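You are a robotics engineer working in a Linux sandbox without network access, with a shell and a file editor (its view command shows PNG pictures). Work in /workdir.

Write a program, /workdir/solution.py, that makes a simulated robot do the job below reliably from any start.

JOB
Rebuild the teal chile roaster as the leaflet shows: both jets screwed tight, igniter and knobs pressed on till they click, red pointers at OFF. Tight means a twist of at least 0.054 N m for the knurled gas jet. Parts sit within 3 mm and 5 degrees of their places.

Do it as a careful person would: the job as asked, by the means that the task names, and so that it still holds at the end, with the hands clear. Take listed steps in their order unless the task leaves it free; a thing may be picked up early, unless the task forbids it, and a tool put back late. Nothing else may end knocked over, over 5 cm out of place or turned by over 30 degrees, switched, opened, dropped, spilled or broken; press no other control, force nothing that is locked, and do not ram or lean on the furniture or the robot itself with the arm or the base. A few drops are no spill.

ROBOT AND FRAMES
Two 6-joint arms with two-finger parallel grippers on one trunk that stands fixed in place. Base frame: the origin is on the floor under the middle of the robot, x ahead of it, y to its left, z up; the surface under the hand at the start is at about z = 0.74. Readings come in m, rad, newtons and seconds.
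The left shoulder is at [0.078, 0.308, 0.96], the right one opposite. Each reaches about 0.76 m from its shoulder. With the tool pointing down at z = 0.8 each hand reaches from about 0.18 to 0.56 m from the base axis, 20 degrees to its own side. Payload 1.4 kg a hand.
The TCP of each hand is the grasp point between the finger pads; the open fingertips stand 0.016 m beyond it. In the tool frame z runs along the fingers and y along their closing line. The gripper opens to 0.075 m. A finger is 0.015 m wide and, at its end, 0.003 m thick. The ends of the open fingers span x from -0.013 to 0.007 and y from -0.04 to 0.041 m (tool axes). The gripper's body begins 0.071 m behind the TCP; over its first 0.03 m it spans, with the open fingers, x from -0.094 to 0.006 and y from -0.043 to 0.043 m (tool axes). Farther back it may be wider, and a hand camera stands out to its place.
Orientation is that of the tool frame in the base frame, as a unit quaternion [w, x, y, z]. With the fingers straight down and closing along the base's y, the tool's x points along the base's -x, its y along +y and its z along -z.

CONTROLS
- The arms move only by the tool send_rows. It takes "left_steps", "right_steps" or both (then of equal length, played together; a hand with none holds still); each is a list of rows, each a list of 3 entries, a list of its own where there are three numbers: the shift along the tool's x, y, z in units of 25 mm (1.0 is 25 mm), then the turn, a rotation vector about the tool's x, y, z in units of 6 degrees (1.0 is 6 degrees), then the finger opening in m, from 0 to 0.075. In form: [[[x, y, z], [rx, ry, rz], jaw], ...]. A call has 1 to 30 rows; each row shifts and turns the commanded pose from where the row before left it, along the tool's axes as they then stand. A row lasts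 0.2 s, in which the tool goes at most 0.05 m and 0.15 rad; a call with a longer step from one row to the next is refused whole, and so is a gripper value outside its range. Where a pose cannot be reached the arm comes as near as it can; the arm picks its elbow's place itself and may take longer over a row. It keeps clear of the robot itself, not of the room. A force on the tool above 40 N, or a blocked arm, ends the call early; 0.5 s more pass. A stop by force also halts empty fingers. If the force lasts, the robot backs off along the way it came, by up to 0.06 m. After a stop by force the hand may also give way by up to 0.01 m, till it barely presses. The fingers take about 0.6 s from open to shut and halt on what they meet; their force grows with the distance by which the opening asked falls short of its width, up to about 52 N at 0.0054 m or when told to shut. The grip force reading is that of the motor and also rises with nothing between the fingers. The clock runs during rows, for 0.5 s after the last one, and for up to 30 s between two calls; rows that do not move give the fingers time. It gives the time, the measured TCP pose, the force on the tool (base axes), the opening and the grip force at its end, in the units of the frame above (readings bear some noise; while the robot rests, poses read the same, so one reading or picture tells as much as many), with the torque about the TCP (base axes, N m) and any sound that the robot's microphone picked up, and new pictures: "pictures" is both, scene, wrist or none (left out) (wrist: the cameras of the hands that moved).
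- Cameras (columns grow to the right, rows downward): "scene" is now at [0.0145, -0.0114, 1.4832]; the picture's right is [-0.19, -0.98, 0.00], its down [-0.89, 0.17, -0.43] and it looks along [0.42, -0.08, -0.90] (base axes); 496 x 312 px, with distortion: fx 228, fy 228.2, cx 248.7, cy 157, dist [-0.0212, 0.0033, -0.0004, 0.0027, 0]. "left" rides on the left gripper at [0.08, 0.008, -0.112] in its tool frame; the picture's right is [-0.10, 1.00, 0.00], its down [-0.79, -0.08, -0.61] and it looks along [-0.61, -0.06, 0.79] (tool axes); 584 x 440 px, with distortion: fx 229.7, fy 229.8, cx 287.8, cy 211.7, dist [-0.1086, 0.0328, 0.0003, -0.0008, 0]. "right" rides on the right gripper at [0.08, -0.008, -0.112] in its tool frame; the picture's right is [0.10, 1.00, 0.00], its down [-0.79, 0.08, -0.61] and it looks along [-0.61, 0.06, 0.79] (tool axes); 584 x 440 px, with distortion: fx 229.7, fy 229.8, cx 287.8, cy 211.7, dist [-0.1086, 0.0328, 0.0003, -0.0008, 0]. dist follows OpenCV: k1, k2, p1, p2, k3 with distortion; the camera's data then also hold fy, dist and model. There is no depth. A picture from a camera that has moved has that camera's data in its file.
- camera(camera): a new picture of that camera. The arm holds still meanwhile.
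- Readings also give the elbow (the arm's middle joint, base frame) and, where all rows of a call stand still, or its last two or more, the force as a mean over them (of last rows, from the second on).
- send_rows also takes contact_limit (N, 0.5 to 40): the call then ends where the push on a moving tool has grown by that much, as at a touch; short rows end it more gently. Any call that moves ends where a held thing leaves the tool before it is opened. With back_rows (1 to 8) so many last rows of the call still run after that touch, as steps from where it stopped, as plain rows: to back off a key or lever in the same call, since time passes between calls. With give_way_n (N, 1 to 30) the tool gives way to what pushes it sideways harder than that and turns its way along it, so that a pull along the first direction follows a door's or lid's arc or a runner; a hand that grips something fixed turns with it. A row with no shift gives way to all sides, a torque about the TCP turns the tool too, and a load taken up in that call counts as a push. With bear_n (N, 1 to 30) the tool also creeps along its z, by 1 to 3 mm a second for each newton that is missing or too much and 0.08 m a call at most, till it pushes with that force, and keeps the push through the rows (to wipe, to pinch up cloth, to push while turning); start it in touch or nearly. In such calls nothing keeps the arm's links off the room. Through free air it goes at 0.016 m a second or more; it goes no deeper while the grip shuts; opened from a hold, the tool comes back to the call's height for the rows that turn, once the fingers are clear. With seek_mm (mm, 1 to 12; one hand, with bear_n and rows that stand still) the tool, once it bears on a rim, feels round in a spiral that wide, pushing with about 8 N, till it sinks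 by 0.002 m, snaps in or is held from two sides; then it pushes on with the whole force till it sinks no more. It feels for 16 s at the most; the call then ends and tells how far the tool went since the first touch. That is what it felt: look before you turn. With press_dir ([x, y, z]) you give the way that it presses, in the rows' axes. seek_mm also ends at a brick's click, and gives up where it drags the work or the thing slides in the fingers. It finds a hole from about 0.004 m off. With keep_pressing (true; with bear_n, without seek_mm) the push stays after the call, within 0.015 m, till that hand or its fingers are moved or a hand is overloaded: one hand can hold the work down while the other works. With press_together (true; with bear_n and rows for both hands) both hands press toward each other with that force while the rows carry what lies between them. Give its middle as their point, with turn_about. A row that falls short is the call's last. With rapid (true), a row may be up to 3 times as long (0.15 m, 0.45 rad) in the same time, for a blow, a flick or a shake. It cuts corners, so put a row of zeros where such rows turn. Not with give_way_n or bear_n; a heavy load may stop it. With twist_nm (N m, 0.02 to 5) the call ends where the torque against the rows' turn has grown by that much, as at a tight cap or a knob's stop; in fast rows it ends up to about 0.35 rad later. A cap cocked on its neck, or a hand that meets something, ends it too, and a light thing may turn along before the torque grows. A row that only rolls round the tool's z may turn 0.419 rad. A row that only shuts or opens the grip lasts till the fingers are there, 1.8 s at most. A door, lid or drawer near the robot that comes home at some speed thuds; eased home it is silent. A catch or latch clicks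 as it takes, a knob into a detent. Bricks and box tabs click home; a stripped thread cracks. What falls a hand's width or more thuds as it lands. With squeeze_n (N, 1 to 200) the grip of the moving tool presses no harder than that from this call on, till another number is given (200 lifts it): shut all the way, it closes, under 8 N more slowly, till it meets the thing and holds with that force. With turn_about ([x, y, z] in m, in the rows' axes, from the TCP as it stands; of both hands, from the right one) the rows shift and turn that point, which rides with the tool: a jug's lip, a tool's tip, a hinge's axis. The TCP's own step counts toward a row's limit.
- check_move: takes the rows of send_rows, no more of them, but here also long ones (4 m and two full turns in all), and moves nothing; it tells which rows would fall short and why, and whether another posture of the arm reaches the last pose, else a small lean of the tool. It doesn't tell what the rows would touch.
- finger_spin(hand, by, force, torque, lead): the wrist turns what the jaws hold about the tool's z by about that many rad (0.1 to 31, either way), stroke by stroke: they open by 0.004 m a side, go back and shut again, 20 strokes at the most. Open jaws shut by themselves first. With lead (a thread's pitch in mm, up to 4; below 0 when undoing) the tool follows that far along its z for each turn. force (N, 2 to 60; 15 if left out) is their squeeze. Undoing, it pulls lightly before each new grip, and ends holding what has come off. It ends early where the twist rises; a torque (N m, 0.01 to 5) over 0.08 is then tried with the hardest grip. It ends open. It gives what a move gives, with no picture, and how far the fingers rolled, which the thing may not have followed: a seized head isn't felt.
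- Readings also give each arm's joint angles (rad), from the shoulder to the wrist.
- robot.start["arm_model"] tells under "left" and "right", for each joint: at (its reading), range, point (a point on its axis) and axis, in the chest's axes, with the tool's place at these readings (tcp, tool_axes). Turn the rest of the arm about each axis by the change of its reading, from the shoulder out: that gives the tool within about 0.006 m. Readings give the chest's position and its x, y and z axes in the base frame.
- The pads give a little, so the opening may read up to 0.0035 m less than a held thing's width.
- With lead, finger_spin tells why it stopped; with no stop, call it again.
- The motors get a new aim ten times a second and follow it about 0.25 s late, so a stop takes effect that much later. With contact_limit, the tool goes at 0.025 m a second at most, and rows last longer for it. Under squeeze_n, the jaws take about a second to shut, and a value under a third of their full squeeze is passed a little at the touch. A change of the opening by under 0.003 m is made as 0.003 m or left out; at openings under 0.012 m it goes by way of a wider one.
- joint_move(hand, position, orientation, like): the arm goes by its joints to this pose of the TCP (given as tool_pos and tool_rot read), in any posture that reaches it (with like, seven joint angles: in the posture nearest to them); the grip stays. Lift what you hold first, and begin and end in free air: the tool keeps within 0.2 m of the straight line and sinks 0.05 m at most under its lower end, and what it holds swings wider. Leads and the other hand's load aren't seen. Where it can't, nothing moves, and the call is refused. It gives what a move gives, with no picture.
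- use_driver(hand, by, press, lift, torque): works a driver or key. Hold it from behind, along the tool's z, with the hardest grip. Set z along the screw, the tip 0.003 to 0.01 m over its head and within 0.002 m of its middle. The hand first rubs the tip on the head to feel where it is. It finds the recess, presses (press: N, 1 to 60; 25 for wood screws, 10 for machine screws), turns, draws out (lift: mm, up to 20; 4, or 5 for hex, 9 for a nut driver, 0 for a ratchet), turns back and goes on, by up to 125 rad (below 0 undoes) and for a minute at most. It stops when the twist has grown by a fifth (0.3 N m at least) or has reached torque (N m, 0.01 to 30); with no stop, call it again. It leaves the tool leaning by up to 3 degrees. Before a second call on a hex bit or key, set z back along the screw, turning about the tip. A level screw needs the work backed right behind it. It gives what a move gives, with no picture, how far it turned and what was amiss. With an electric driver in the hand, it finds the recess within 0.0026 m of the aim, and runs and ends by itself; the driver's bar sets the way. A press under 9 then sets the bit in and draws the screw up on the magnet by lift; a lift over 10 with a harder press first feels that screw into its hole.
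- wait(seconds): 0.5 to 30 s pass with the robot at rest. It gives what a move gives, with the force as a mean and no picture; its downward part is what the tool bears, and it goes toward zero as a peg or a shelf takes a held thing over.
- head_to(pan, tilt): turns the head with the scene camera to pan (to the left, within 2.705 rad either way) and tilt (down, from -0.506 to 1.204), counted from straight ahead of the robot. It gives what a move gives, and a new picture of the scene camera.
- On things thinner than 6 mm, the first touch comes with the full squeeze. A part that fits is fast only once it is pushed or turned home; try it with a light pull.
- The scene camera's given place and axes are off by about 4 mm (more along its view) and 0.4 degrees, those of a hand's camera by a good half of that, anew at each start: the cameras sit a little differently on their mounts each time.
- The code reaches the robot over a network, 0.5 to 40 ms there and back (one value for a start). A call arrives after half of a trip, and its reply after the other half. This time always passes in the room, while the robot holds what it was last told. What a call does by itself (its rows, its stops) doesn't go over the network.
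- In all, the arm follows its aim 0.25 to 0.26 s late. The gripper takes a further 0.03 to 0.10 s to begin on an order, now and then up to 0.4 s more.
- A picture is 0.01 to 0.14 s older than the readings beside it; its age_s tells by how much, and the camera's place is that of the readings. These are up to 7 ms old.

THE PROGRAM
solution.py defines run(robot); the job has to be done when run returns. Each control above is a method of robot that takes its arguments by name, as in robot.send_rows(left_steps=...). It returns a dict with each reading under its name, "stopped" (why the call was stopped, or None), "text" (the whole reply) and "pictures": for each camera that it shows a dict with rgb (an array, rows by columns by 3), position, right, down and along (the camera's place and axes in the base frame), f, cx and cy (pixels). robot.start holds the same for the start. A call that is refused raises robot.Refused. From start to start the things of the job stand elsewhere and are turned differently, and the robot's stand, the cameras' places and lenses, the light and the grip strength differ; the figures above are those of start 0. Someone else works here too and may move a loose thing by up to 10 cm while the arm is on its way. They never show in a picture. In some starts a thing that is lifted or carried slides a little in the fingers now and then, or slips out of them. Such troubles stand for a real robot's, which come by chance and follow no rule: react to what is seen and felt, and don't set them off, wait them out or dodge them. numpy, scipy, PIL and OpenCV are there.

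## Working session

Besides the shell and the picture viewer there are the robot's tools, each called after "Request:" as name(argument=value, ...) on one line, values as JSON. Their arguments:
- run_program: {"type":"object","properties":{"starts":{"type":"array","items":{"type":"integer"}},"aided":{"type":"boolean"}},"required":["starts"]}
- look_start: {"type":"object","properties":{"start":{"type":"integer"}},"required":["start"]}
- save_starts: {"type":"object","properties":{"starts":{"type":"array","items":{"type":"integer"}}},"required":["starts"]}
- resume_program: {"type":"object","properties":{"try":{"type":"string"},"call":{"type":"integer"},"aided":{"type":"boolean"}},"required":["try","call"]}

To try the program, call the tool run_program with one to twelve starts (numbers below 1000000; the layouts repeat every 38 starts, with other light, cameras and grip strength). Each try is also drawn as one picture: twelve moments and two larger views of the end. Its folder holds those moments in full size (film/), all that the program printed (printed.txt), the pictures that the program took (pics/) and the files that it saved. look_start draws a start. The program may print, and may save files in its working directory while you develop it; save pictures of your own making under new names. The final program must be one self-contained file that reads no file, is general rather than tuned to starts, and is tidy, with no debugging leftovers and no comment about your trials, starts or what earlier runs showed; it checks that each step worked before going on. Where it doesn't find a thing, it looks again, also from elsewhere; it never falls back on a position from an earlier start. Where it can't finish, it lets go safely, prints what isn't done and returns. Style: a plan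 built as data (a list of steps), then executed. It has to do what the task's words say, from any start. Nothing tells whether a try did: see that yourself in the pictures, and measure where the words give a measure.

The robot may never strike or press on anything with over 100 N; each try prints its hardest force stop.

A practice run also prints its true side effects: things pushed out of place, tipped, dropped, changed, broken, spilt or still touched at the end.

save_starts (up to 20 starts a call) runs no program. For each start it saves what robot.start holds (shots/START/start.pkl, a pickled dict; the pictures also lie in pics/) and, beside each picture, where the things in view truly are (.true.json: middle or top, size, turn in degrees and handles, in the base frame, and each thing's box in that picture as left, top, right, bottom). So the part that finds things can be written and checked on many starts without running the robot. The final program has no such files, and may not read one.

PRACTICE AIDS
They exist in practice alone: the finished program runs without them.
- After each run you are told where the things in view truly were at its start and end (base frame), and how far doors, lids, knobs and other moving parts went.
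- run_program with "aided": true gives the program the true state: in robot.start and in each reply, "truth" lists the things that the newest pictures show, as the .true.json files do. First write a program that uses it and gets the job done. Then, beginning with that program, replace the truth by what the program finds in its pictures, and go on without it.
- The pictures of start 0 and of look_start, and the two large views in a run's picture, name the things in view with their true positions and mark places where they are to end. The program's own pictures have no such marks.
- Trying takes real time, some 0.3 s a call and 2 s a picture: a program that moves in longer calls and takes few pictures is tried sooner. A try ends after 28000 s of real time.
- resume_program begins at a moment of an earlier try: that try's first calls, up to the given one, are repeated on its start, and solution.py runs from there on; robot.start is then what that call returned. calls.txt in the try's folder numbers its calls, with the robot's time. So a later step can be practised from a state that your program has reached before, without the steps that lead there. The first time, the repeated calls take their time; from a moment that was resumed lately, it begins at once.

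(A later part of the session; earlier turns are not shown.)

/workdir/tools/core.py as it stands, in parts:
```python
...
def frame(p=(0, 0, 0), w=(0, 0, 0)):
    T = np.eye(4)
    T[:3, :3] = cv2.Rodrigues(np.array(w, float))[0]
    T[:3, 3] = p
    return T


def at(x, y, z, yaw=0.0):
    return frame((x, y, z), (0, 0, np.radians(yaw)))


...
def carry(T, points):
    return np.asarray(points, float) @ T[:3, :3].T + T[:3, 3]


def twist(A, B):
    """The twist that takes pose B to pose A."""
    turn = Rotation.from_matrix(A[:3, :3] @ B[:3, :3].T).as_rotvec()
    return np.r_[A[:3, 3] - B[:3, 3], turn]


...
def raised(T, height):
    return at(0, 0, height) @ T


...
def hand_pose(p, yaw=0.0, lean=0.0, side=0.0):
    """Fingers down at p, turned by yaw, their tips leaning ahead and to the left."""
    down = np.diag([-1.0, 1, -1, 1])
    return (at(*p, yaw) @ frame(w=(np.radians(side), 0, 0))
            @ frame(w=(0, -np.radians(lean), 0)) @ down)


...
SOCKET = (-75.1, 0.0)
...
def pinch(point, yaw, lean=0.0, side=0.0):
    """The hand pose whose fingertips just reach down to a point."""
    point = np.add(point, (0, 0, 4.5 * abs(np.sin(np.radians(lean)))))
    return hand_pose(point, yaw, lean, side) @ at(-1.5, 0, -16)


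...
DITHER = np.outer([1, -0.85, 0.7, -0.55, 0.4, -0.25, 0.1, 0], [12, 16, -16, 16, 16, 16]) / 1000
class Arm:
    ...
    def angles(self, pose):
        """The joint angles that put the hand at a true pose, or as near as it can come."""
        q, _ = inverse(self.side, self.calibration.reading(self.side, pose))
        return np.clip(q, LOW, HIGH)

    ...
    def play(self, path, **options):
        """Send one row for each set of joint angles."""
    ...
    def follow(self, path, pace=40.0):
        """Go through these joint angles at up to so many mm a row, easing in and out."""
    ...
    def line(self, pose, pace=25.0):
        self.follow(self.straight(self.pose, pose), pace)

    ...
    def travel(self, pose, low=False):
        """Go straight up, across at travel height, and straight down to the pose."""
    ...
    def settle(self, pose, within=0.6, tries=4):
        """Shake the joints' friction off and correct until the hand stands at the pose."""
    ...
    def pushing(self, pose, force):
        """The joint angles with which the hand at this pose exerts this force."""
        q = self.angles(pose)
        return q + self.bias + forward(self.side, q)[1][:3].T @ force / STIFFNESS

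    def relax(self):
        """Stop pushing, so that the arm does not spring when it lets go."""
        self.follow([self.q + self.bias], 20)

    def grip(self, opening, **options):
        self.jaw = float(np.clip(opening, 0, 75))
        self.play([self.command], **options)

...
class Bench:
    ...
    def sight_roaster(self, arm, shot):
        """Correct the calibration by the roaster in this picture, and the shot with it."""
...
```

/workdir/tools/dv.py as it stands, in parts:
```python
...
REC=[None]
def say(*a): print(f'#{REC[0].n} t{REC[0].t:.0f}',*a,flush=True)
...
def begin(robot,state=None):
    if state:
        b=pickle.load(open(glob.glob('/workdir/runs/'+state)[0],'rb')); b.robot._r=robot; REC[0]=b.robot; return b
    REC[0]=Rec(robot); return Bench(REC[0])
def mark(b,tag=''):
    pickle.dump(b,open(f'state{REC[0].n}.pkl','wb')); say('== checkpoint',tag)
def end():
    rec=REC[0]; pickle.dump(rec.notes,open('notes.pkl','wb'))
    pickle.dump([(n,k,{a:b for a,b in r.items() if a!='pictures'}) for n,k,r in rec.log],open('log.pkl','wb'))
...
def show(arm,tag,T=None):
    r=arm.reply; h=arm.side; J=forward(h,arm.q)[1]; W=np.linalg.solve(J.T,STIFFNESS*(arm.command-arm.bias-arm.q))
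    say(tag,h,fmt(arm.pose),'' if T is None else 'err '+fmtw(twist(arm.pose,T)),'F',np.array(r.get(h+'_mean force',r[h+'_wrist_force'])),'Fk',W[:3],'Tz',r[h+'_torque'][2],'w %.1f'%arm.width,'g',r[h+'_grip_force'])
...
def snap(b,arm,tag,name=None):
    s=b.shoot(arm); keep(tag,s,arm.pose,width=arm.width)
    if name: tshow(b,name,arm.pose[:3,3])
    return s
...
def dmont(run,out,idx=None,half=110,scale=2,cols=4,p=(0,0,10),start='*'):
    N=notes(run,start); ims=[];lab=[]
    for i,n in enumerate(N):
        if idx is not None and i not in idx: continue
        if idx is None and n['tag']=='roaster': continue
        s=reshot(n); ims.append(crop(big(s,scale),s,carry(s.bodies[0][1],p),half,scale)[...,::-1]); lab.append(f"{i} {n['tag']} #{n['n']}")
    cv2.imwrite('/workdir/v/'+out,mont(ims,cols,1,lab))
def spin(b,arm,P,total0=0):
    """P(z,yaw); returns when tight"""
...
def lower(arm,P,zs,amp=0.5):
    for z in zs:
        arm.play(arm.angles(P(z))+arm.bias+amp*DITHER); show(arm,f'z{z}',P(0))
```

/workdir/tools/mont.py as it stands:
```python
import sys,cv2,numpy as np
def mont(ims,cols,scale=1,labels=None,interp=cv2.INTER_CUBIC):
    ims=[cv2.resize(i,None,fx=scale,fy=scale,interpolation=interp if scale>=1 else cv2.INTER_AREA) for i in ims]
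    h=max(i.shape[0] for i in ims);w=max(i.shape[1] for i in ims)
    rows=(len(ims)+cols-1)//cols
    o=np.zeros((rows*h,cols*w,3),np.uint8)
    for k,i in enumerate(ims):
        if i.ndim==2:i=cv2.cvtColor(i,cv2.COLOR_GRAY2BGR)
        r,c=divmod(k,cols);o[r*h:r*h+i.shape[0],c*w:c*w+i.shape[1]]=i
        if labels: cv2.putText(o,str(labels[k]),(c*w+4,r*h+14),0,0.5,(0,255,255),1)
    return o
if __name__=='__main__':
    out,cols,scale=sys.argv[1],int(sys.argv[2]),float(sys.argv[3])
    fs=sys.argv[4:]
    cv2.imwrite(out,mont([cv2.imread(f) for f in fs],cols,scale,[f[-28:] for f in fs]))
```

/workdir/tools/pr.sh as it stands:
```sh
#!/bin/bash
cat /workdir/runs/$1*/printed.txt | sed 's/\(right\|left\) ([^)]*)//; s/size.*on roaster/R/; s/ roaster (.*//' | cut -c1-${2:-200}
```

```bash
cd /workdir; tools/pr.sh 019 200
```

```text
#202 t340 spin 980 Tz 0.07 lag 9.6 w 13.4 (1.1 1.1 -1.7 | -0.5 -0.2 0.8)
#207 t352 spin 1000 Tz 0.04 lag 6.3 w 13.4 (-0.1 1.4 0.2 | 0.2 -0.1 0.5)
#208 t353 spin 1020 Tz 0.07 lag 8.8 w 13.4 (0.6 1.4 0.8 | 0.1 -0.3 0.7)
#209 t354 spin 1040 Tz 0.11 lag 10.3 w 13.2 (1.4 0.8 0.6 | 0.2 -0.3 0.6)
#210 t355 spin 1060 Tz 0.11 lag 8.0 w 13.2 (0.8 1.5 0.2 | -0.1 -0.3 0.7)
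#211 t356 spin 1080 Tz 0.13 lag 20.7 w 13.2 (1.4 1.2 0.0 | 0.1 -0.4 1.4)
#212 t358 spin 1100 Tz 0.23 lag 25.1 w 14.0 (2.6 1.7 0.4 | 0.2 -0.3 1.5)
#215 t360    truth knurled gas jet [353.  21. 808.] yaw -66.0 tilt 0 z [0.8, 0.816] R [-0.5 22.6  8. ]
#222 t373    truth knurled gas jet [ 473. -174.  770.] yaw -89.0 tilt 0 z [0.762, 0.777] R [ 132.8 -163.5  -30. ]
#226 t380 at  err (0.3 0.1 0.5 | 0.1 -0.1 0.1) F [2.5 0.7 0.7] Fk [ 0.1  0.1 -0.1] Tz 0.02 w 35.0 g 0.0
#229 t384    truth knurled gas jet [ 471. -173.  804.] yaw -92.0 tilt 0 z [0.797, 0.812] R [ 130.7 -162.7    4. ]
#234 t393    truth knurled gas jet [354. -23. 819.] yaw -67.0 tilt 0 z [0.811, 0.827] R [  3.5 -21.2  19. ]
#234 t393
#238 t402 z7  err (0.5 0.6 9.8 | 0.3 -0.3 -0.0) F [-0.4  0.2  0. ] Fk [ 2.4  2.3 -0.6] Tz 0.0 w 13.4 g 16.3
#239 t404 z4  err (0.8 0.7 9.7 | 0.4 -0.2 -0.0) F [-0.6 -0.6  1.5] Fk [ 0.3  0.6 -2.1] Tz 0.0 w 13.4 g 17.0
#240 t406 z1  err (0.9 0.7 9.6 | 0.5 -0.2 -0.0) F [-1.3 -1.9  2. ] Fk [-1.  -0.4 -3.4] Tz -0.04 w 13.4 g 16.6
#241 t408 z-2  err (0.4 1.1 9.5 | 0.5 -0.3 -0.0) F [1.9 0.4 3.7] Fk [-0.6 -0.7 -4.6] Tz -0.01 w 13.4 g 16.7
#242 t408    truth knurled gas jet [353. -22. 816.] yaw -67.0 tilt 0 z [0.808, 0.824] R [  2.5 -20.3  16. ]
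#242 t408 == checkpoint 5
#243 t409 up  err (-1.3 -0.4 -1.2 | 0.1 0.2 -0.0) F [-5.3 -5.4 -0.7] Fk [4.3 4.  1.3] Tz -0.02 w 13.4 g 16.6
#244 t409    truth knurled gas jet [352. -23. 818.] yaw -67.0 tilt 0 z [0.811, 0.826] R [  1.5 -21.3  18. ]
#248 t415    truth knurled gas jet [351. -23. 819.] yaw -67.0 tilt 0 z [0.811, 0.826] R [  0.6 -21.4  19. ]
#248 t415
#252 t423 z7  err (1.0 1.2 10.2 | 0.4 -0.3 -0.0) F [ 0.   0.1 -0.7] Fk [-0.3 -0.3 -1.3] Tz -0.02 w 13.4 g 16.4
#253 t425 z4  err (0.9 1.6 9.7 | 0.4 -0.3 -0.0) F [2.3 3.  2.2] Fk [-2.5 -2.6 -2.7] Tz 0.01 w 13.4 g 17.1
#254 t427 z1  err (0.9 1.8 9.5 | 0.4 -0.3 -0.0) F [-1.1 -0.5  3. ] Fk [-4.6 -4.6 -4.2] Tz 0.04 w 13.4 g 16.4
#255 t429 z-2  err (1.4 1.3 9.7 | 0.6 -0.5 -0.2) F [1.9 2.9 3.4] Fk [-1.7 -1.4 -4.8] Tz -0.03 w 13.4 g 16.9
#256 t429    truth knurled gas jet [353. -21. 816.] yaw -67.0 tilt 0 z [0.808, 0.824] R [  2.4 -19.3  16. ]
#256 t429 == checkpoint 3.5
#257 t430 up  err (0.3 0.7 0.7 | 0.1 -0.0 -0.0) F [ 1.4  1.2 -0.4] Fk [-1.8 -1.7 -0.6] Tz 0.01 w 13.4 g 16.8
#258 t430    truth knurled gas jet [353. -22. 820.] yaw -67.0 tilt 0 z [0.813, 0.828] R [  2.5 -20.3  20. ]
#263 t438    truth knurled gas jet [351. -22. 818.] yaw -67.0 tilt 0 z [0.81, 0.826] R [  0.5 -20.4  18. ]
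#263 t438
#265 t442 z7  err (-0.1 0.2 8.7 | -0.0 -0.0 -0.1) F [ 4.7  3.2 -0.4] Fk [-1.4 -1.5 -1. ] Tz -0.01 w 13.4 g 16.4
#266 t444 z4  err (-0.8 -0.6 4.7 | -0.1 0.1 -0.0) F [ 1.2  1.6 -0.2] Fk [ 1.7  1.5 -0. ] Tz -0.01 w 13.4 g 16.4
#267 t446 z1  err (-1.0 -0.3 4.6 | 0.0 0.1 -0.0) F [-0.3 -0.3  0.8] Fk [ 0.6  0.5 -1.4] Tz 0.02 w 13.4 g 16.6
#268 t449 z-2  err (-0.7 -0.5 4.4 | 0.0 0.1 -0.0) F [-0.5 -0.5  2.9] Fk [-1.3 -1.  -2.8] Tz 0.02 w 13.4 g 16.9
#269 t449    truth knurled gas jet [349. -23. 811.] yaw -67.0 tilt 0 z [0.803, 0.819] R [ -1.4 -21.5  11. ]
#269 t449 == checkpoint 2
#270 t450 up  err (-0.7 0.6 -2.9 | -0.3 0.3 0.1) F [-2.6 -3.2 -2.5] Fk [-4.7 -4.9  0.1] Tz 0.07 w 13.4 g 16.7
#271 t450    truth knurled gas jet [350. -22. 817.] yaw -67.0 tilt 0 z [0.809, 0.824] R [ -0.5 -20.5  17. ]
```

```bash
cd /workdir; cat > solution.py <<'E'
import sys; sys.path.insert(0,'/workdir/tools')
from dv import *
def wiggle(arm,T,press,radii,step=75,dith=0):
    path=[]
    for k,r in enumerate(radii):
        a=np.radians(step*k)
        path.append(arm.pushing(frame((r*np.cos(a),r*np.sin(a),0))@T,np.array([0,0,-press]))+dith*(-1)**k*DITHER[0]*[0,1,1,1,0,0])
    arm.play(path)
def run(robot):
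    b=begin(robot,'019*/state242.pkl'); L,R=b.arms; rb=REC[0]
    try:
        name='knurled gas jet'
        P=lambda z,d=(0,0): pinch(carry(b.roaster,(0.5+d[0],-24+d[1],z+4.6)),45)
        for step,dith,press in((75,0,1.5),(45,0,1.5),(45,0.5,1.5),(100,0,2.5)):
          for d in((3,0),(0,3),(-2.5,-2.5),(3.5,-3.5)):
            R.line(P(13,d)); R.settle(P(12,d),tries=1); R.line(P(5,d),10); z0=twist(R.pose,P(0))[2]; out=[]
            for radii in(np.linspace(1,5,14),np.linspace(5,9,14),np.linspace(9,12,14)):
                wiggle(R,P(5,d),press,radii,step,dith); e=twist(R.pose,P(0)); out.append(e[:3].round(1))
                if e[2]<5.5: break
            say(step,dith,press,d,'z0 %.1f'%z0,*out)
          snap(b,R,'w',name)
    finally: end()
E
```

```text
(no output)
```

Request:
resume_program(try="019_start2", call=242, aided=true)

```text
start 2: the program ran to its end; ended at 623 s after 95 calls; force stops 0; side effects: roaster jet1 is still touched; picture: runs/020_start2/film.png
truly, at the start (base frame, m): chile roaster middle [0.573, 0.0, 0.779], turned -90.0 degrees; burner body middle [0.647, 0.221, 0.767], turned -90.0 degrees; large flame ring middle [0.647, 0.367, 0.753], turned -90.0 degrees; large flame cover middle [0.498, 0.365, 0.752], turned -90.0 degrees; small flame ring middle [0.53, 0.183, 0.753], turned -90.0 degrees; small flame cover middle [0.53, 0.255, 0.753], turned -90.0 degrees; pan support middle [0.47, -0.274, 0.784], turned -179.0 degrees; pan support middle [0.471, -0.314, 0.784], turned -179.0 degrees; pan support middle [0.472, -0.354, 0.784], turned -179.0 degrees; pan support middle [0.472, -0.394, 0.784], turned -179.0 degrees; roasting screen middle [0.622, -0.3, 0.758], turned -90.0 degrees; knurled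 gas jet middle [0.427, -0.175, 0.77], turned -89.0 degrees; knurled gas jet middle [0.473, -0.174, 0.77], turned -89.0 degrees; spark igniter middle [0.45, -0.225, 0.769], turned -89.0 degrees; gas knob middle [0.445, 0.187, 0.76], turned -65.0 degrees; gas knob middle [0.397, 0.273, 0.758], turned -73.0 degrees
truly, at the end (base frame, m): chile roaster middle [0.329, 0.0, 0.779], turned -94.0 degrees; burner body middle [0.647, 0.221, 0.767], turned -90.0 degrees; large flame ring middle [0.647, 0.367, 0.753], turned -90.0 degrees; large flame cover middle [0.498, 0.365, 0.752], turned -90.0 degrees; small flame ring middle [0.53, 0.183, 0.753], turned -90.0 degrees; small flame cover middle [0.53, 0.255, 0.753], turned -90.0 degrees; roasting screen middle [0.622, -0.3, 0.758], turned -90.0 degrees; knurled gas jet middle [0.353, 0.021, 0.808], turned -66.0 degrees; knurled gas jet middle [0.353, -0.027, 0.816], turned -68.0 degrees; spark igniter middle [0.45, -0.225, 0.769], turned -89.0 degrees; gas knob middle [0.445, 0.187, 0.76], turned -65.0 degrees; gas knob middle [0.397, 0.273, 0.758], turned -73.0 degrees; mill spindle middle [0.445, 0.498, 0.838], turned -90.0 degrees; crank washer middle [0.445, 0.548, 0.778], turned -90.0 degrees; parts stand middle [0.451, -0.285, 0.751], turned -89.0 degrees; spindle block middle [0.445, 0.52, 0.758], turned -90.0 degrees
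#248 t422 75 0 1.5 (3, 0) z0 9.3 [ 4.4 -0.7  9.2] [ 4.2 -2.6  9.1] [ 3.  -6.1  9.3]
#254 t437 75 0 1.5 (0, 3) z0 10.2 [1.7 2.9 9.3] [1.6 1.7 9.1] [ 0.6 -0.9  4.6]
#260 t451 75 0 1.5 (-2.5, -2.5) z0 9.0 [-2.  -3.5  8.8] [-1.2 -4.2  8.9] [-0.3 -1.8  4.6]
#266 t466 75 0 1.5 (3.5, -3.5) z0 8.9 [ 4.3 -4.   8.8] [ 6.  -5.   9.3] [10.  -2.6  1.9]
#267 t466    truth knurled gas jet [360. -23. 808.] yaw -67.0 tilt 3 z [0.8, 0.817] size [0.015, 0.015, 0.016] | on roaster [  9.5 -20.8   8. ] roaster (351.9 -1.6 800.0 | yaw -4.0 tilt 0.0)
#273 t480 45 0 1.5 (3, 0) z0 9.6 [ 4.1 -0.2  9.2] [ 4.4 -1.4  9.2] [4.6 5.5 2.2]
#279 t495 45 0 1.5 (0, 3) z0 9.1 [0.8 2.5 9.2] [0.6 2.1 9. ] [-0.7 -0.4  4.1]
#285 t509 45 0 1.5 (-2.5, -2.5) z0 8.8 [-2.3 -3.   8.8] [-2.9 -2.5  8.7] [-1.3 -1.5  4.2]
#291 t524 45 0 1.5 (3.5, -3.5) z0 9.9 [ 2.9 -3.4  8.9] [ 3.4 -3.4  8.9] [5.8 4.  1.9]
#292 t524    truth knurled gas jet [356. -17. 808.] yaw -67.0 tilt 4 z [0.8, 0.817] size [0.015, 0.015, 0.016] | on roaster [  5.1 -15.1   8. ] roaster (351.9 -1.6 800.0 | yaw -4.0 tilt 0.0)
#298 t538 45 0.5 1.5 (3, 0) z0 9.0 [4.1 0.6 9. ] [ 2.7 -2.   8.7] [2.4 6.7 1.7]
#302 t546 45 0.5 1.5 (0, 3) z0 8.5 [0.  0.3 4.2]
#307 t557 45 0.5 1.5 (-2.5, -2.5) z0 9.4 [-1.6 -2.5  8.8] [-1.1 -1.   4.2]
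#313 t572 45 0.5 1.5 (3.5, -3.5) z0 8.6 [ 4.1 -3.2  8.6] [ 4.4 -3.1  8.7] [6.  3.6 2.2]
#314 t572    truth knurled gas jet [356. -17. 808.] yaw -68.0 tilt 4 z [0.8, 0.817] size [0.015, 0.015, 0.016] | on roaster [  5.1 -15.1   8. ] roaster (351.9 -1.6 800.0 | yaw -4.0 tilt 0.0)
#320 t586 100 0 2.5 (3, 0) z0 9.7 [3.6 0.5 8.9] [3.1 0.7 9.2] [ 2.4 -2.5  9. ]
#326 t601 100 0 2.5 (0, 3) z0 9.7 [1.3 3.7 8.9] [0.9 3.4 9. ] [-0.4  3.8  9. ]
#330 t608 100 0 2.5 (-2.5, -2.5) z0 10.7 [-1.3  0.5  4. ]
#336 t623 100 0 2.5 (3.5, -3.5) z0 9.2 [ 3.7 -2.2  9. ] [ 3.4 -3.3  9.1] [ 2.5 -3.8  8.9]
#337 t623    truth knurled gas jet [353. -27. 816.] yaw -68.0 tilt 3 z [0.808, 0.824] size [0.015, 0.015, 0.016] | on roaster [  2.8 -25.3  16. ] roaster (351.9 -1.6 800.0 | yaw -4.0 tilt 0.0)
```

```bash
cd /workdir; cat > solution.py <<'E'
import sys; sys.path.insert(0,'/workdir/tools')
from dv import *
def run(robot):
    b=begin(robot,'019*/state269.pkl'); L,R=b.arms; rb=REC[0]
    try:
        name='knurled gas jet'
        P=lambda z,yaw: pinch(carry(b.roaster,(0,-22.8,z)),yaw)
        R.follow([R.angles(P(7,45))+R.bias],20)
        spin(b,R,P,0); snap(b,R,'tight',name)
        R.line(raised(R.pose,30)); mark(b,'jets done')
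        name='spark igniter'
        G=pinch((450,-225,766),20); R.jaw=32
        R.travel(raised(G,30)); R.settle(raised(G,30)); snap(b,R,'above',name)
        R.line(G); R.settle(G); show(R,'at',G); snap(b,R,'at',name)
        R.grip(0,squeeze_n=40); R.line(raised(G,40)); show(R,'lifted'); snap(b,R,'lifted',name)
        P=lambda z,d=(0,0): pinch(carry(b.roaster,(SOCKET[0]+d[0],d[1],z+13)),45)
        R.travel(P(14)); R.settle(P(14)); b.sight_roaster(R,snap(b,R,'over',name)); R.settle(P(12)); snap(b,R,'over',name)
        for d in((0,0),(1.5,-1.5),(2,0),(0,-2),(-2,0),(0,2)):
            R.line(P(12,d)); R.settle(P(12,d),tries=2)
            lower(R,lambda z:P(z,d),(8,4,0)); snap(b,R,'down',name)
            if twist(R.pose,P(0))[2]<7: break
        mark(b,'igniter in')
        T=R.pose
        for f in(3,6,9,12,16,20,25):
            R.follow([R.pushing(T,np.array([0,0,-f]))],12); show(R,f'push {f}',P(0)); snap(b,R,f'push{f}',name)
        R.follow([R.angles(T)+R.bias],15); R.grip(32); R.line(raised(T,30)); snap(b,R,'after',name); mark(b,'igniter done')
    finally: end()
E
```

```text
(no output)
```

Request:
resume_program(try="019_start2", call=269, aided=true)

```text
start 2: the program crashed; ended at 553 s after 39 calls; force stops 0; side effects: none; picture: runs/021_start2/film.png
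truly, at the start (base frame, m): chile roaster middle [0.573, 0.0, 0.779], turned -90.0 degrees; burner body middle [0.647, 0.221, 0.767], turned -90.0 degrees; large flame ring middle [0.647, 0.367, 0.753], turned -90.0 degrees; large flame cover middle [0.498, 0.365, 0.752], turned -90.0 degrees; small flame ring middle [0.53, 0.183, 0.753], turned -90.0 degrees; small flame cover middle [0.53, 0.255, 0.753], turned -90.0 degrees; pan support middle [0.47, -0.274, 0.784], turned -179.0 degrees; pan support middle [0.471, -0.314, 0.784], turned -179.0 degrees; pan support middle [0.472, -0.354, 0.784], turned -179.0 degrees; pan support middle [0.472, -0.394, 0.784], turned -179.0 degrees; roasting screen middle [0.622, -0.3, 0.758], turned -90.0 degrees; knurled gas jet middle [0.427, -0.175, 0.77], turned -89.0 degrees; knurled gas jet middle [0.473, -0.174, 0.77], turned -89.0 degrees; spark igniter middle [0.45, -0.225, 0.769], turned -89.0 degrees; gas knob middle [0.445, 0.187, 0.76], turned -65.0 degrees; gas knob middle [0.397, 0.273, 0.758], turned -73.0 degrees
truly, at the end (base frame, m): chile roaster middle [0.329, 0.0, 0.779], turned -94.0 degrees; burner body middle [0.647, 0.221, 0.767], turned -90.0 degrees; large flame ring middle [0.647, 0.367, 0.753], turned -90.0 degrees; large flame cover middle [0.498, 0.365, 0.752], turned -90.0 degrees; small flame ring middle [0.53, 0.183, 0.753], turned -90.0 degrees; small flame cover middle [0.53, 0.255, 0.753], turned -90.0 degrees; roasting screen middle [0.622, -0.3, 0.758], turned -90.0 degrees; knurled gas jet middle [0.353, 0.021, 0.808], turned -66.0 degrees; knurled gas jet middle [0.349, -0.023, 0.808], turned -67.0 degrees; spark igniter middle [0.45, -0.225, 0.769], turned -89.0 degrees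; gas knob middle [0.445, 0.187, 0.76], turned -65.0 degrees; gas knob middle [0.397, 0.273, 0.758], turned -73.0 degrees; mill spindle middle [0.445, 0.498, 0.838], turned -90.0 degrees; crank washer middle [0.445, 0.548, 0.778], turned -90.0 degrees; parts stand middle [0.451, -0.285, 0.751], turned -89.0 degrees; spindle block middle [0.445, 0.52, 0.758], turned -90.0 degrees
#275 t464 spin 200 Tz 0.08 lag 0.9 w 13.2 (1.8 -0.9 -2.7 | -0.7 -0.6 0.2)
#280 t480 spin 400 Tz 0.07 lag 1.0 w 14.0 (2.1 -0.7 -1.4 | -0.3 -0.5 0.0)
#285 t496 spin 600 Tz 0.10 lag 0.7 w 13.2 (2.7 -1.4 -2.2 | -0.5 -0.4 -0.1)
#291 t515 spin 800 Tz 0.12 lag -0.1 w 14.0 (2.3 -0.9 0.3 | -0.3 -0.5 -0.1)
#297 t533 spin 980 Tz 0.09 lag 7.9 w 13.2 (2.4 -0.1 -0.8 | -0.5 -0.7 0.6)
#298 t534 spin 1000 Tz 0.12 lag 2.0 w 13.2 (1.5 -0.4 -1.1 | -0.5 -0.7 0.3)
#303 t546 spin 1020 Tz 0.11 lag 13.0 w 14.0 (0.4 0.8 -1.1 | 0.3 -0.2 0.8)
#304 t547 spin 1040 Tz 0.11 lag 8.5 w 14.0 (1.7 1.4 -0.7 | 0.3 -0.2 0.5)
#305 t548 spin 1060 Tz 0.01 lag 2.9 w 13.7 (1.8 1.6 -0.7 | 0.2 -0.4 0.2)
#306 t549 spin 1080 Tz 0.08 lag 14.4 w 13.2 (2.4 1.6 -1.1 | 0.2 -0.4 0.9)
#307 t550 spin 1100 Tz 0.13 lag 18.5 w 13.2 (3.2 1.2 -1.3 | 0.4 -0.6 1.0)
   #308 t553 send_rows: stopped in row 3 (right hand): the held thing left the tool; the commanded pose is now the measured one
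Traceback (most recent call last):
  File "solution.py", line 9, in run
    spin(b,R,P,0); snap(b,R,'tight',name)
    ~~~~^^^^^^^^^
  File "/workdir/tools/dv.py", line 126, in spin
    arm.play([arm.angles(P(z,y))+arm.bias for y in np.linspace(cur,cur-d,int(d/7.5)+2)[1:]]); cur-=d; total+=d
    ~~~~~~~~^^^^^^^^^^^^^^^^^^^^^^^^^^^^^^^^^^^^^^^^^^^^^^^^^^^^^^^^^^^^^^^^^^^^^^^^^^^^^^^^
  File "/workdir/tools/core.py", line 640, in play
    raise Trouble(f"the {self.side} arm stopped: {self.reply['stopped']}")
core.Trouble: the right arm stopped: stopped in row 3 (right hand): the held thing left the tool; the commanded pose is now the measured one
```

```bash
cd /workdir; tools/pr.sh 021 170 | head -48; python - <<'E'
import sys; sys.path.insert(0,'tools')
from dv import *
dmont(21,'a.png',half=70,scale=2.6,cols=5)
E
```

```text
#275 t464 spin 200 Tz 0.08 lag 0.9 w 13.2 (1.8 -0.9 -2.7 | -0.7 -0.6 0.2)
#280 t480 spin 400 Tz 0.07 lag 1.0 w 14.0 (2.1 -0.7 -1.4 | -0.3 -0.5 0.0)
#285 t496 spin 600 Tz 0.10 lag 0.7 w 13.2 (2.7 -1.4 -2.2 | -0.5 -0.4 -0.1)
#291 t515 spin 800 Tz 0.12 lag -0.1 w 14.0 (2.3 -0.9 0.3 | -0.3 -0.5 -0.1)
#297 t533 spin 980 Tz 0.09 lag 7.9 w 13.2 (2.4 -0.1 -0.8 | -0.5 -0.7 0.6)
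#298 t534 spin 1000 Tz 0.12 lag 2.0 w 13.2 (1.5 -0.4 -1.1 | -0.5 -0.7 0.3)
#303 t546 spin 1020 Tz 0.11 lag 13.0 w 14.0 (0.4 0.8 -1.1 | 0.3 -0.2 0.8)
#304 t547 spin 1040 Tz 0.11 lag 8.5 w 14.0 (1.7 1.4 -0.7 | 0.3 -0.2 0.5)
#305 t548 spin 1060 Tz 0.01 lag 2.9 w 13.7 (1.8 1.6 -0.7 | 0.2 -0.4 0.2)
#306 t549 spin 1080 Tz 0.08 lag 14.4 w 13.2 (2.4 1.6 -1.1 | 0.2 -0.4 0.9)
#307 t550 spin 1100 Tz 0.13 lag 18.5 w 13.2 (3.2 1.2 -1.3 | 0.4 -0.6 1.0)
   #308 t553 send_rows: stopped in row 3 (right hand): the held thing left the tool; the commanded pose is now the measured one
Traceback (most recent call last):
  File "solution.py", line 9, in run
    spin(b,R,P,0); snap(b,R,'tight',name)
    ~~~~^^^^^^^^^
  File "/workdir/tools/dv.py", line 126, in spin
    arm.play([arm.angles(P(z,y))+arm.bias for y in np.linspace(cur,cur-d,int(d/7.5)+2)[1:]]); cur-=d; total+=d
    ~~~~~~~~^^^^^^^^^^^^^^^^^^^^^^^^^^^^^^^^^^^^^^^^^^^^^^^^^^^^^^^^^^^^^^^^^^^^^^^^^^^^^^^^
  File "/workdir/tools/core.py", line 640, in play
    raise Trouble(f"the {self.side} arm stopped: {self.reply['stopped']}")
core.Trouble: the right arm stopped: stopped in row 3 (right hand): the held thing left the tool; the commanded pose is now the measured oneTraceback (most recent call last):
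  File "<stdin>", line 3, in <module>
  File "/workdir/tools/dv.py", line 114, in dmont
    cv2.imwrite('/workdir/v/'+out,mont(ims,cols,1,lab))
                                  ~~~~^^^^^^^^^^^^^^^^
  File "/workdir/tools/mont.py", line 4, in mont
    h=max(i.shape[0] for i in ims);w=max(i.shape[1] for i in ims)
ValueError: max() iterable argument is empty
```

View /workdir/v/a.png

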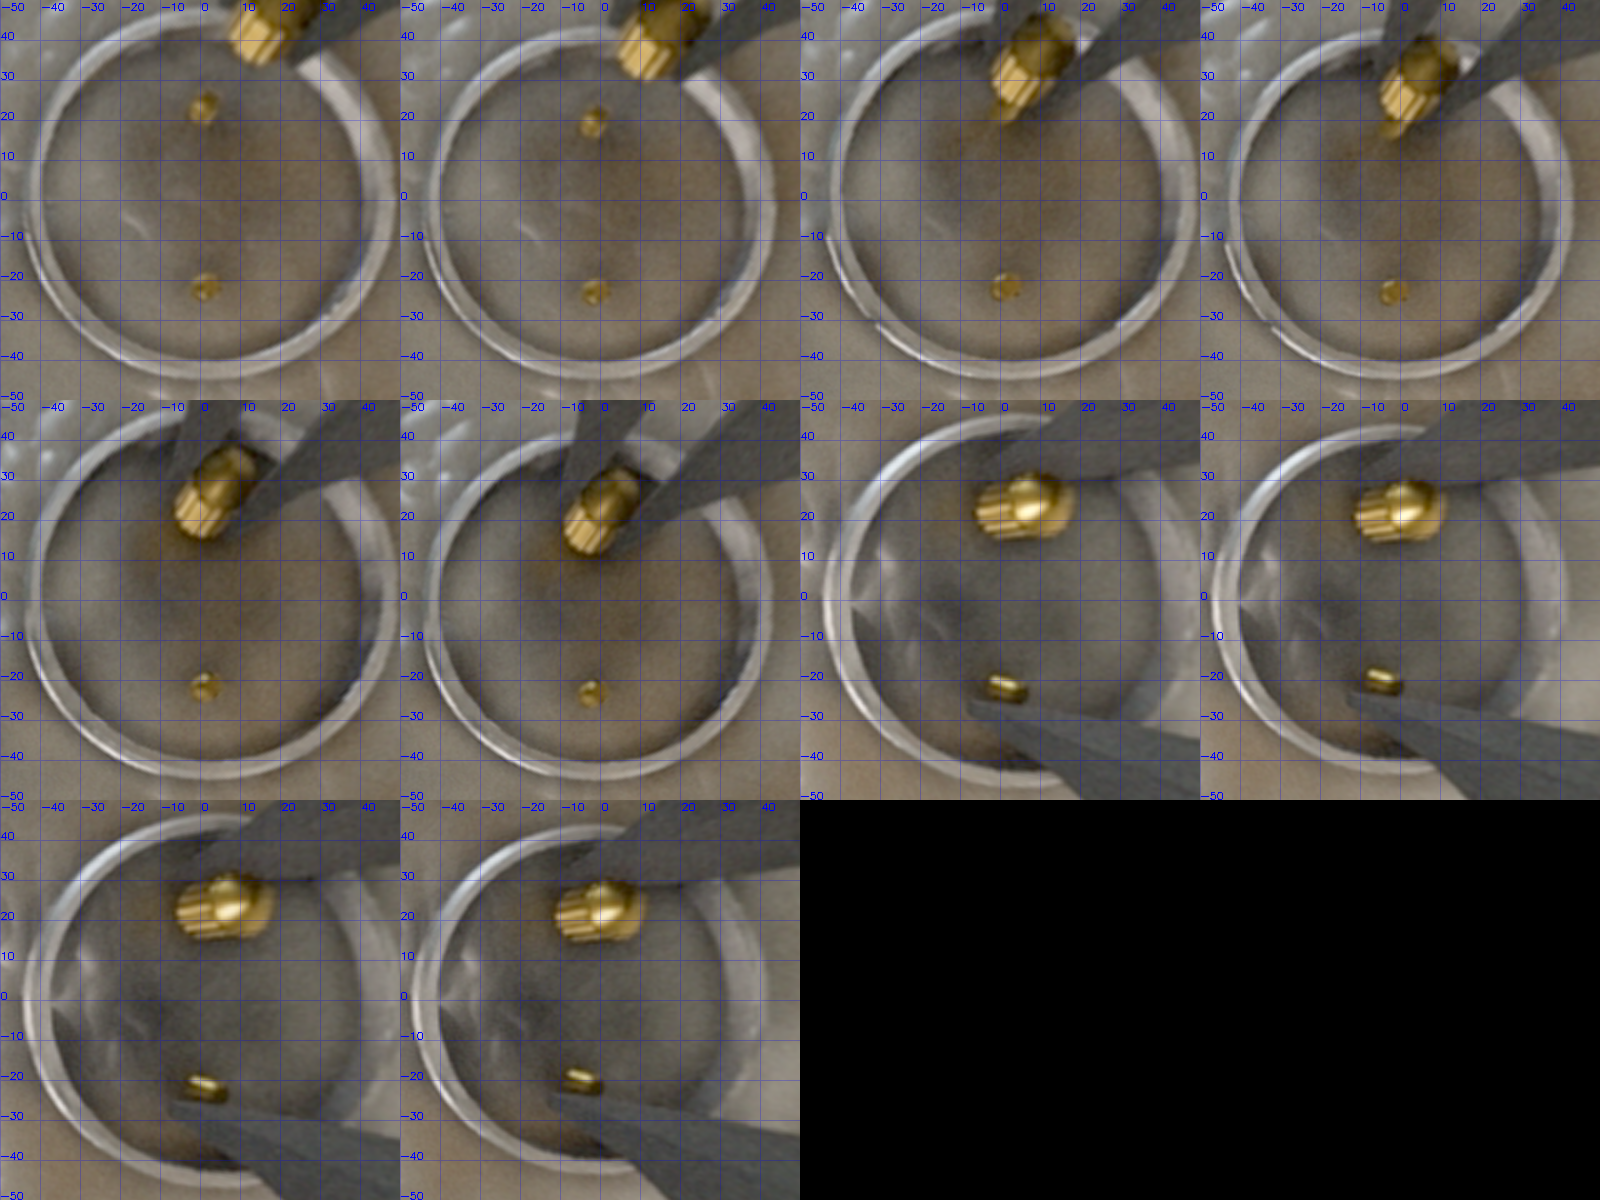

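```bash
cd /workdir; cat > solution.py <<'E'
import sys; sys.path.insert(0,'/workdir/tools')
from dv import *
def feel(arm,T,mrads,sq):
    arm.grip(0,squeeze_n=sq); start=arm.pose
    for m in mrads:
        q=arm.angles(T(np.degrees(m/1000)))+arm.bias
        arm.play(q+0.7*DITHER*[1,1,1,1,1,0]); d=twist(arm.pose,start)
        say('feel sq',sq,'cmd',m,'turned %.1f'%(-1000*d[5]),'lag %.1f'%((arm.command-arm.bias-arm.q)[5]*1000),'Tz',arm.reply[arm.side+'_torque'][2],d[:3],'w',arm.width)
def run(robot):
    b=begin(robot,'019*/state269.pkl'); L,R=b.arms; rb=REC[0]
    try:
        name='knurled gas jet'
        P=lambda z,yaw: hand_pose(carry(b.roaster,(0,-22.8,z)),yaw)@at(1,0,-16)
        R.follow([R.angles(pinch(carry(b.roaster,(0,-22.8,7)),45))+R.bias],20)
        arm=R; mid=45; cur=45; total=0
        for d in (218,218,218,218,218,25,25,0):
            z=max(3.5,6-total/360)
            arm.grip(23); top=mid+109 if d>100 else cur+25
            arm.follow([arm.angles(P(z,y))+arm.bias for y in np.linspace(cur,top,20)],46); cur=top
            arm.settle(P(z,cur),within=1.2,tries=2)
            feel(arm,lambda a:P(z,cur-a),(25,) if d else (10,20,30,45,60,90),30 if d else 200)
            if d: arm.play([arm.angles(P(z,y))+arm.bias for y in np.linspace(cur,cur-d,int(d/7.5)+2)[1:]]); cur-=d; total+=d
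            show(arm,'total %d'%total,P(z,cur)); snap(b,R,'tight',name)
        arm.relax(); arm.grip(23)
        R.line(raised(R.pose,30)); mark(b,'jets done')
        name='spark igniter'
        G=pinch((450,-225,766),20); R.jaw=32
        R.travel(raised(G,30)); R.settle(raised(G,30)); snap(b,R,'above',name)
        R.line(G); R.settle(G); show(R,'at',G); snap(b,R,'at',name)
        R.grip(0,squeeze_n=40); R.line(raised(G,40)); show(R,'lifted'); snap(b,R,'lifted',name)
        P=lambda z,d=(0,0): pinch(carry(b.roaster,(SOCKET[0]+d[0],d[1],z+13)),45)
        R.travel(P(14)); R.settle(P(14)); b.sight_roaster(R,snap(b,R,'over',name)); R.settle(P(12)); snap(b,R,'over',name)
        for d in((0,0),(1.5,-1.5),(2,0),(0,-2),(-2,0),(0,2)):
            R.line(P(12,d)); R.settle(P(12,d),tries=2)
            lower(R,lambda z:P(z,d),(8,4,0)); snap(b,R,'down',name)
            if twist(R.pose,P(0))[2]<7: break
        mark(b,'igniter in')
        T=R.pose
        for f in(3,6,9,12,16,20,25):
            R.follow([R.pushing(T,np.array([0,0,-f]))],12); show(R,f'push {f}',P(0)); snap(b,R,f'push{f}',name)
        R.follow([R.angles(T)+R.bias],15); R.grip(32); R.line(raised(T,30)); snap(b,R,'after',name); mark(b,'igniter done')
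    finally: end()
E
```

```text
(no output)
```

Request:
resume_program(try="019_start2", call=269, aided=true)

```text
start 2: the program ran to its end; ended at 654 s after 115 calls; force stops 0; side effects: none; picture: runs/022_start2/film.png
truly, at the start (base frame, m): chile roaster middle [0.573, 0.0, 0.779], turned -90.0 degrees; burner body middle [0.647, 0.221, 0.767], turned -90.0 degrees; large flame ring middle [0.647, 0.367, 0.753], turned -90.0 degrees; large flame cover middle [0.498, 0.365, 0.752], turned -90.0 degrees; small flame ring middle [0.53, 0.183, 0.753], turned -90.0 degrees; small flame cover middle [0.53, 0.255, 0.753], turned -90.0 degrees; pan support middle [0.47, -0.274, 0.784], turned -179.0 degrees; pan support middle [0.471, -0.314, 0.784], turned -179.0 degrees; pan support middle [0.472, -0.354, 0.784], turned -179.0 degrees; pan support middle [0.472, -0.394, 0.784], turned -179.0 degrees; roasting screen middle [0.622, -0.3, 0.758], turned -90.0 degrees; knurled gas jet middle [0.427, -0.175, 0.77], turned -89.0 degrees; knurled gas jet middle [0.473, -0.174, 0.77], turned -89.0 degrees; spark igniter middle [0.45, -0.225, 0.769], turned -89.0 degrees; gas knob middle [0.445, 0.187, 0.76], turned -65.0 degrees; gas knob middle [0.397, 0.273, 0.758], turned -73.0 degrees
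truly, at the end (base frame, m): chile roaster middle [0.329, 0.0, 0.779], turned -94.0 degrees; burner body middle [0.647, 0.221, 0.767], turned -90.0 degrees; large flame ring middle [0.647, 0.367, 0.753], turned -90.0 degrees; large flame cover middle [0.498, 0.365, 0.752], turned -90.0 degrees; small flame ring middle [0.53, 0.183, 0.753], turned -90.0 degrees; small flame cover middle [0.53, 0.255, 0.753], turned -90.0 degrees; roasting screen middle [0.622, -0.3, 0.758], turned -90.0 degrees; knurled gas jet middle [0.349, -0.023, 0.808], turned -67.0 degrees; spark igniter middle [0.277, 0.004, 0.817], turned -66.0 degrees; gas knob middle [0.445, 0.187, 0.76], turned -65.0 degrees; gas knob middle [0.397, 0.273, 0.758], turned -73.0 degrees; mill spindle middle [0.445, 0.498, 0.838], turned -90.0 degrees; crank washer middle [0.445, 0.548, 0.778], turned -90.0 degrees; spindle block middle [0.445, 0.52, 0.758], turned -90.0 degrees; wing nut middle [0.425, 0.65, 0.749], turned 10.0 degrees; parts stand middle [0.451, -0.285, 0.751], turned -89.0 degrees
, 0.834] size [0.012, 0.012, 0.032] | on roaster [-75.2   0.4  18. ] roaster (351.9 -1.6 800.0 | yaw -4.0 tilt 0.0)
#369 t644 push 6 right (277.2 4.7 832.6 | yaw -87.7 tilt 0.3) err (-0.5 -0.1 3.6 | -0.1 -0.3 -0.2) F [ 0.  -0.7  5.3] Fk [ 0.  -0.3 -5.8] Tz 0.02 w 10.6 g 33.3
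#370 t644    truth spark igniter [277.   4. 818.] yaw -66.0 tilt 1 z [0.802, 0.834] size [0.012, 0.012, 0.032] | on roaster [-75.2   0.4  18. ] roaster (351.9 -1.6 800.0 | yaw -4.0 tilt 0.0)
#371 t645 push 9 right (277.3 4.7 832.3 | yaw -87.6 tilt 0.3) err (-0.4 -0.1 3.3 | -0.1 -0.3 -0.3) F [1.1 0.8 9.3] Fk [-0.1 -0.4 -8.7] Tz -0.01 w 10.6 g 33.2
#372 t645    truth spark igniter [277.   4. 818.] yaw -66.0 tilt 1 z [0.802, 0.834] size [0.012, 0.012, 0.032] | on roaster [-75.2   0.4  18. ] roaster (351.9 -1.6 800.0 | yaw -4.0 tilt 0.0)
#373 t646 push 12 right (277.2 4.8 832.1 | yaw -87.6 tilt 0.3) err (-0.5 0.0 3.1 | -0.1 -0.3 -0.2) F [-0.4 -0.4 11.1] Fk [ -0.   -0.4 -11.6] Tz 0.04 w 10.6 g 33.1
#374 t646    truth spark igniter [277.   4. 818.] yaw -66.0 tilt 1 z [0.802, 0.834] size [0.012, 0.012, 0.032] | on roaster [-75.2   0.4  18. ] roaster (351.9 -1.6 800.0 | yaw -4.0 tilt 0.0)
   #375 t647 send_rows: heard: snap
#375 t647 push 16 right (277.7 3.9 831.0 | yaw -65.2 tilt 0.4) err (-0.0 -0.9 2.0 | -0.1 -0.4 -0.3) F [ 1.   1.7 14.4] Fk [  2.4   3.3 -14.5] Tz 0.03 w 10.6 g 33.1
#376 t647    truth spark igniter [277.   4. 817.] yaw -66.0 tilt 1 z [0.801, 0.833] size [0.012, 0.012, 0.032] | on roaster [-75.2   0.4  17. ] roaster (351.9 -1.6 800.0 | yaw -4.0 tilt 0.0)
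#377 t648 push 20 right (277.4 4.1 830.6 | yaw -64.8 tilt 0.4) err (-0.3 -0.7 1.6 | -0.1 -0.4 -0.2) F [-0.9 -0.7 17.9] Fk [  2.7   3.4 -18.3] Tz 0.05 w 10.6 g 33.1
#378 t648    truth spark igniter [277.   4. 817.] yaw -66.0 tilt 1 z [0.801, 0.833] size [0.012, 0.012, 0.032] | on roaster [-75.2   0.4  17. ] roaster (351.9 -1.6 800.0 | yaw -4.0 tilt 0.0)
#379 t650 push 25 right (277.9 3.9 830.0 | yaw -142.0 tilt 0.4) err (0.2 -0.9 1.0 | -0.3 -0.2 -0.3) F [-1.3 -0.5 24.8] Fk [ -0.8  -0.6 -23.8] Tz -0.01 w 10.6 g 32.9
#380 t650    truth spark igniter [277.   4. 817.] yaw -66.0 tilt 1 z [0.801, 0.833] size [0.012, 0.012, 0.032] | on roaster [-75.2   0.4  17. ] roaster (351.9 -1.6 800.0 | yaw -4.0 tilt 0.0)
#384 t654    truth spark igniter [277.   4. 817.] yaw -66.0 tilt 0 z [0.801, 0.833] size [0.012, 0.012, 0.032] | on roaster [-75.2   0.4  17. ] roaster (351.9 -1.6 800.0 | yaw -4.0 tilt 0.0)
#384 t654 == checkpoint igniter done
```

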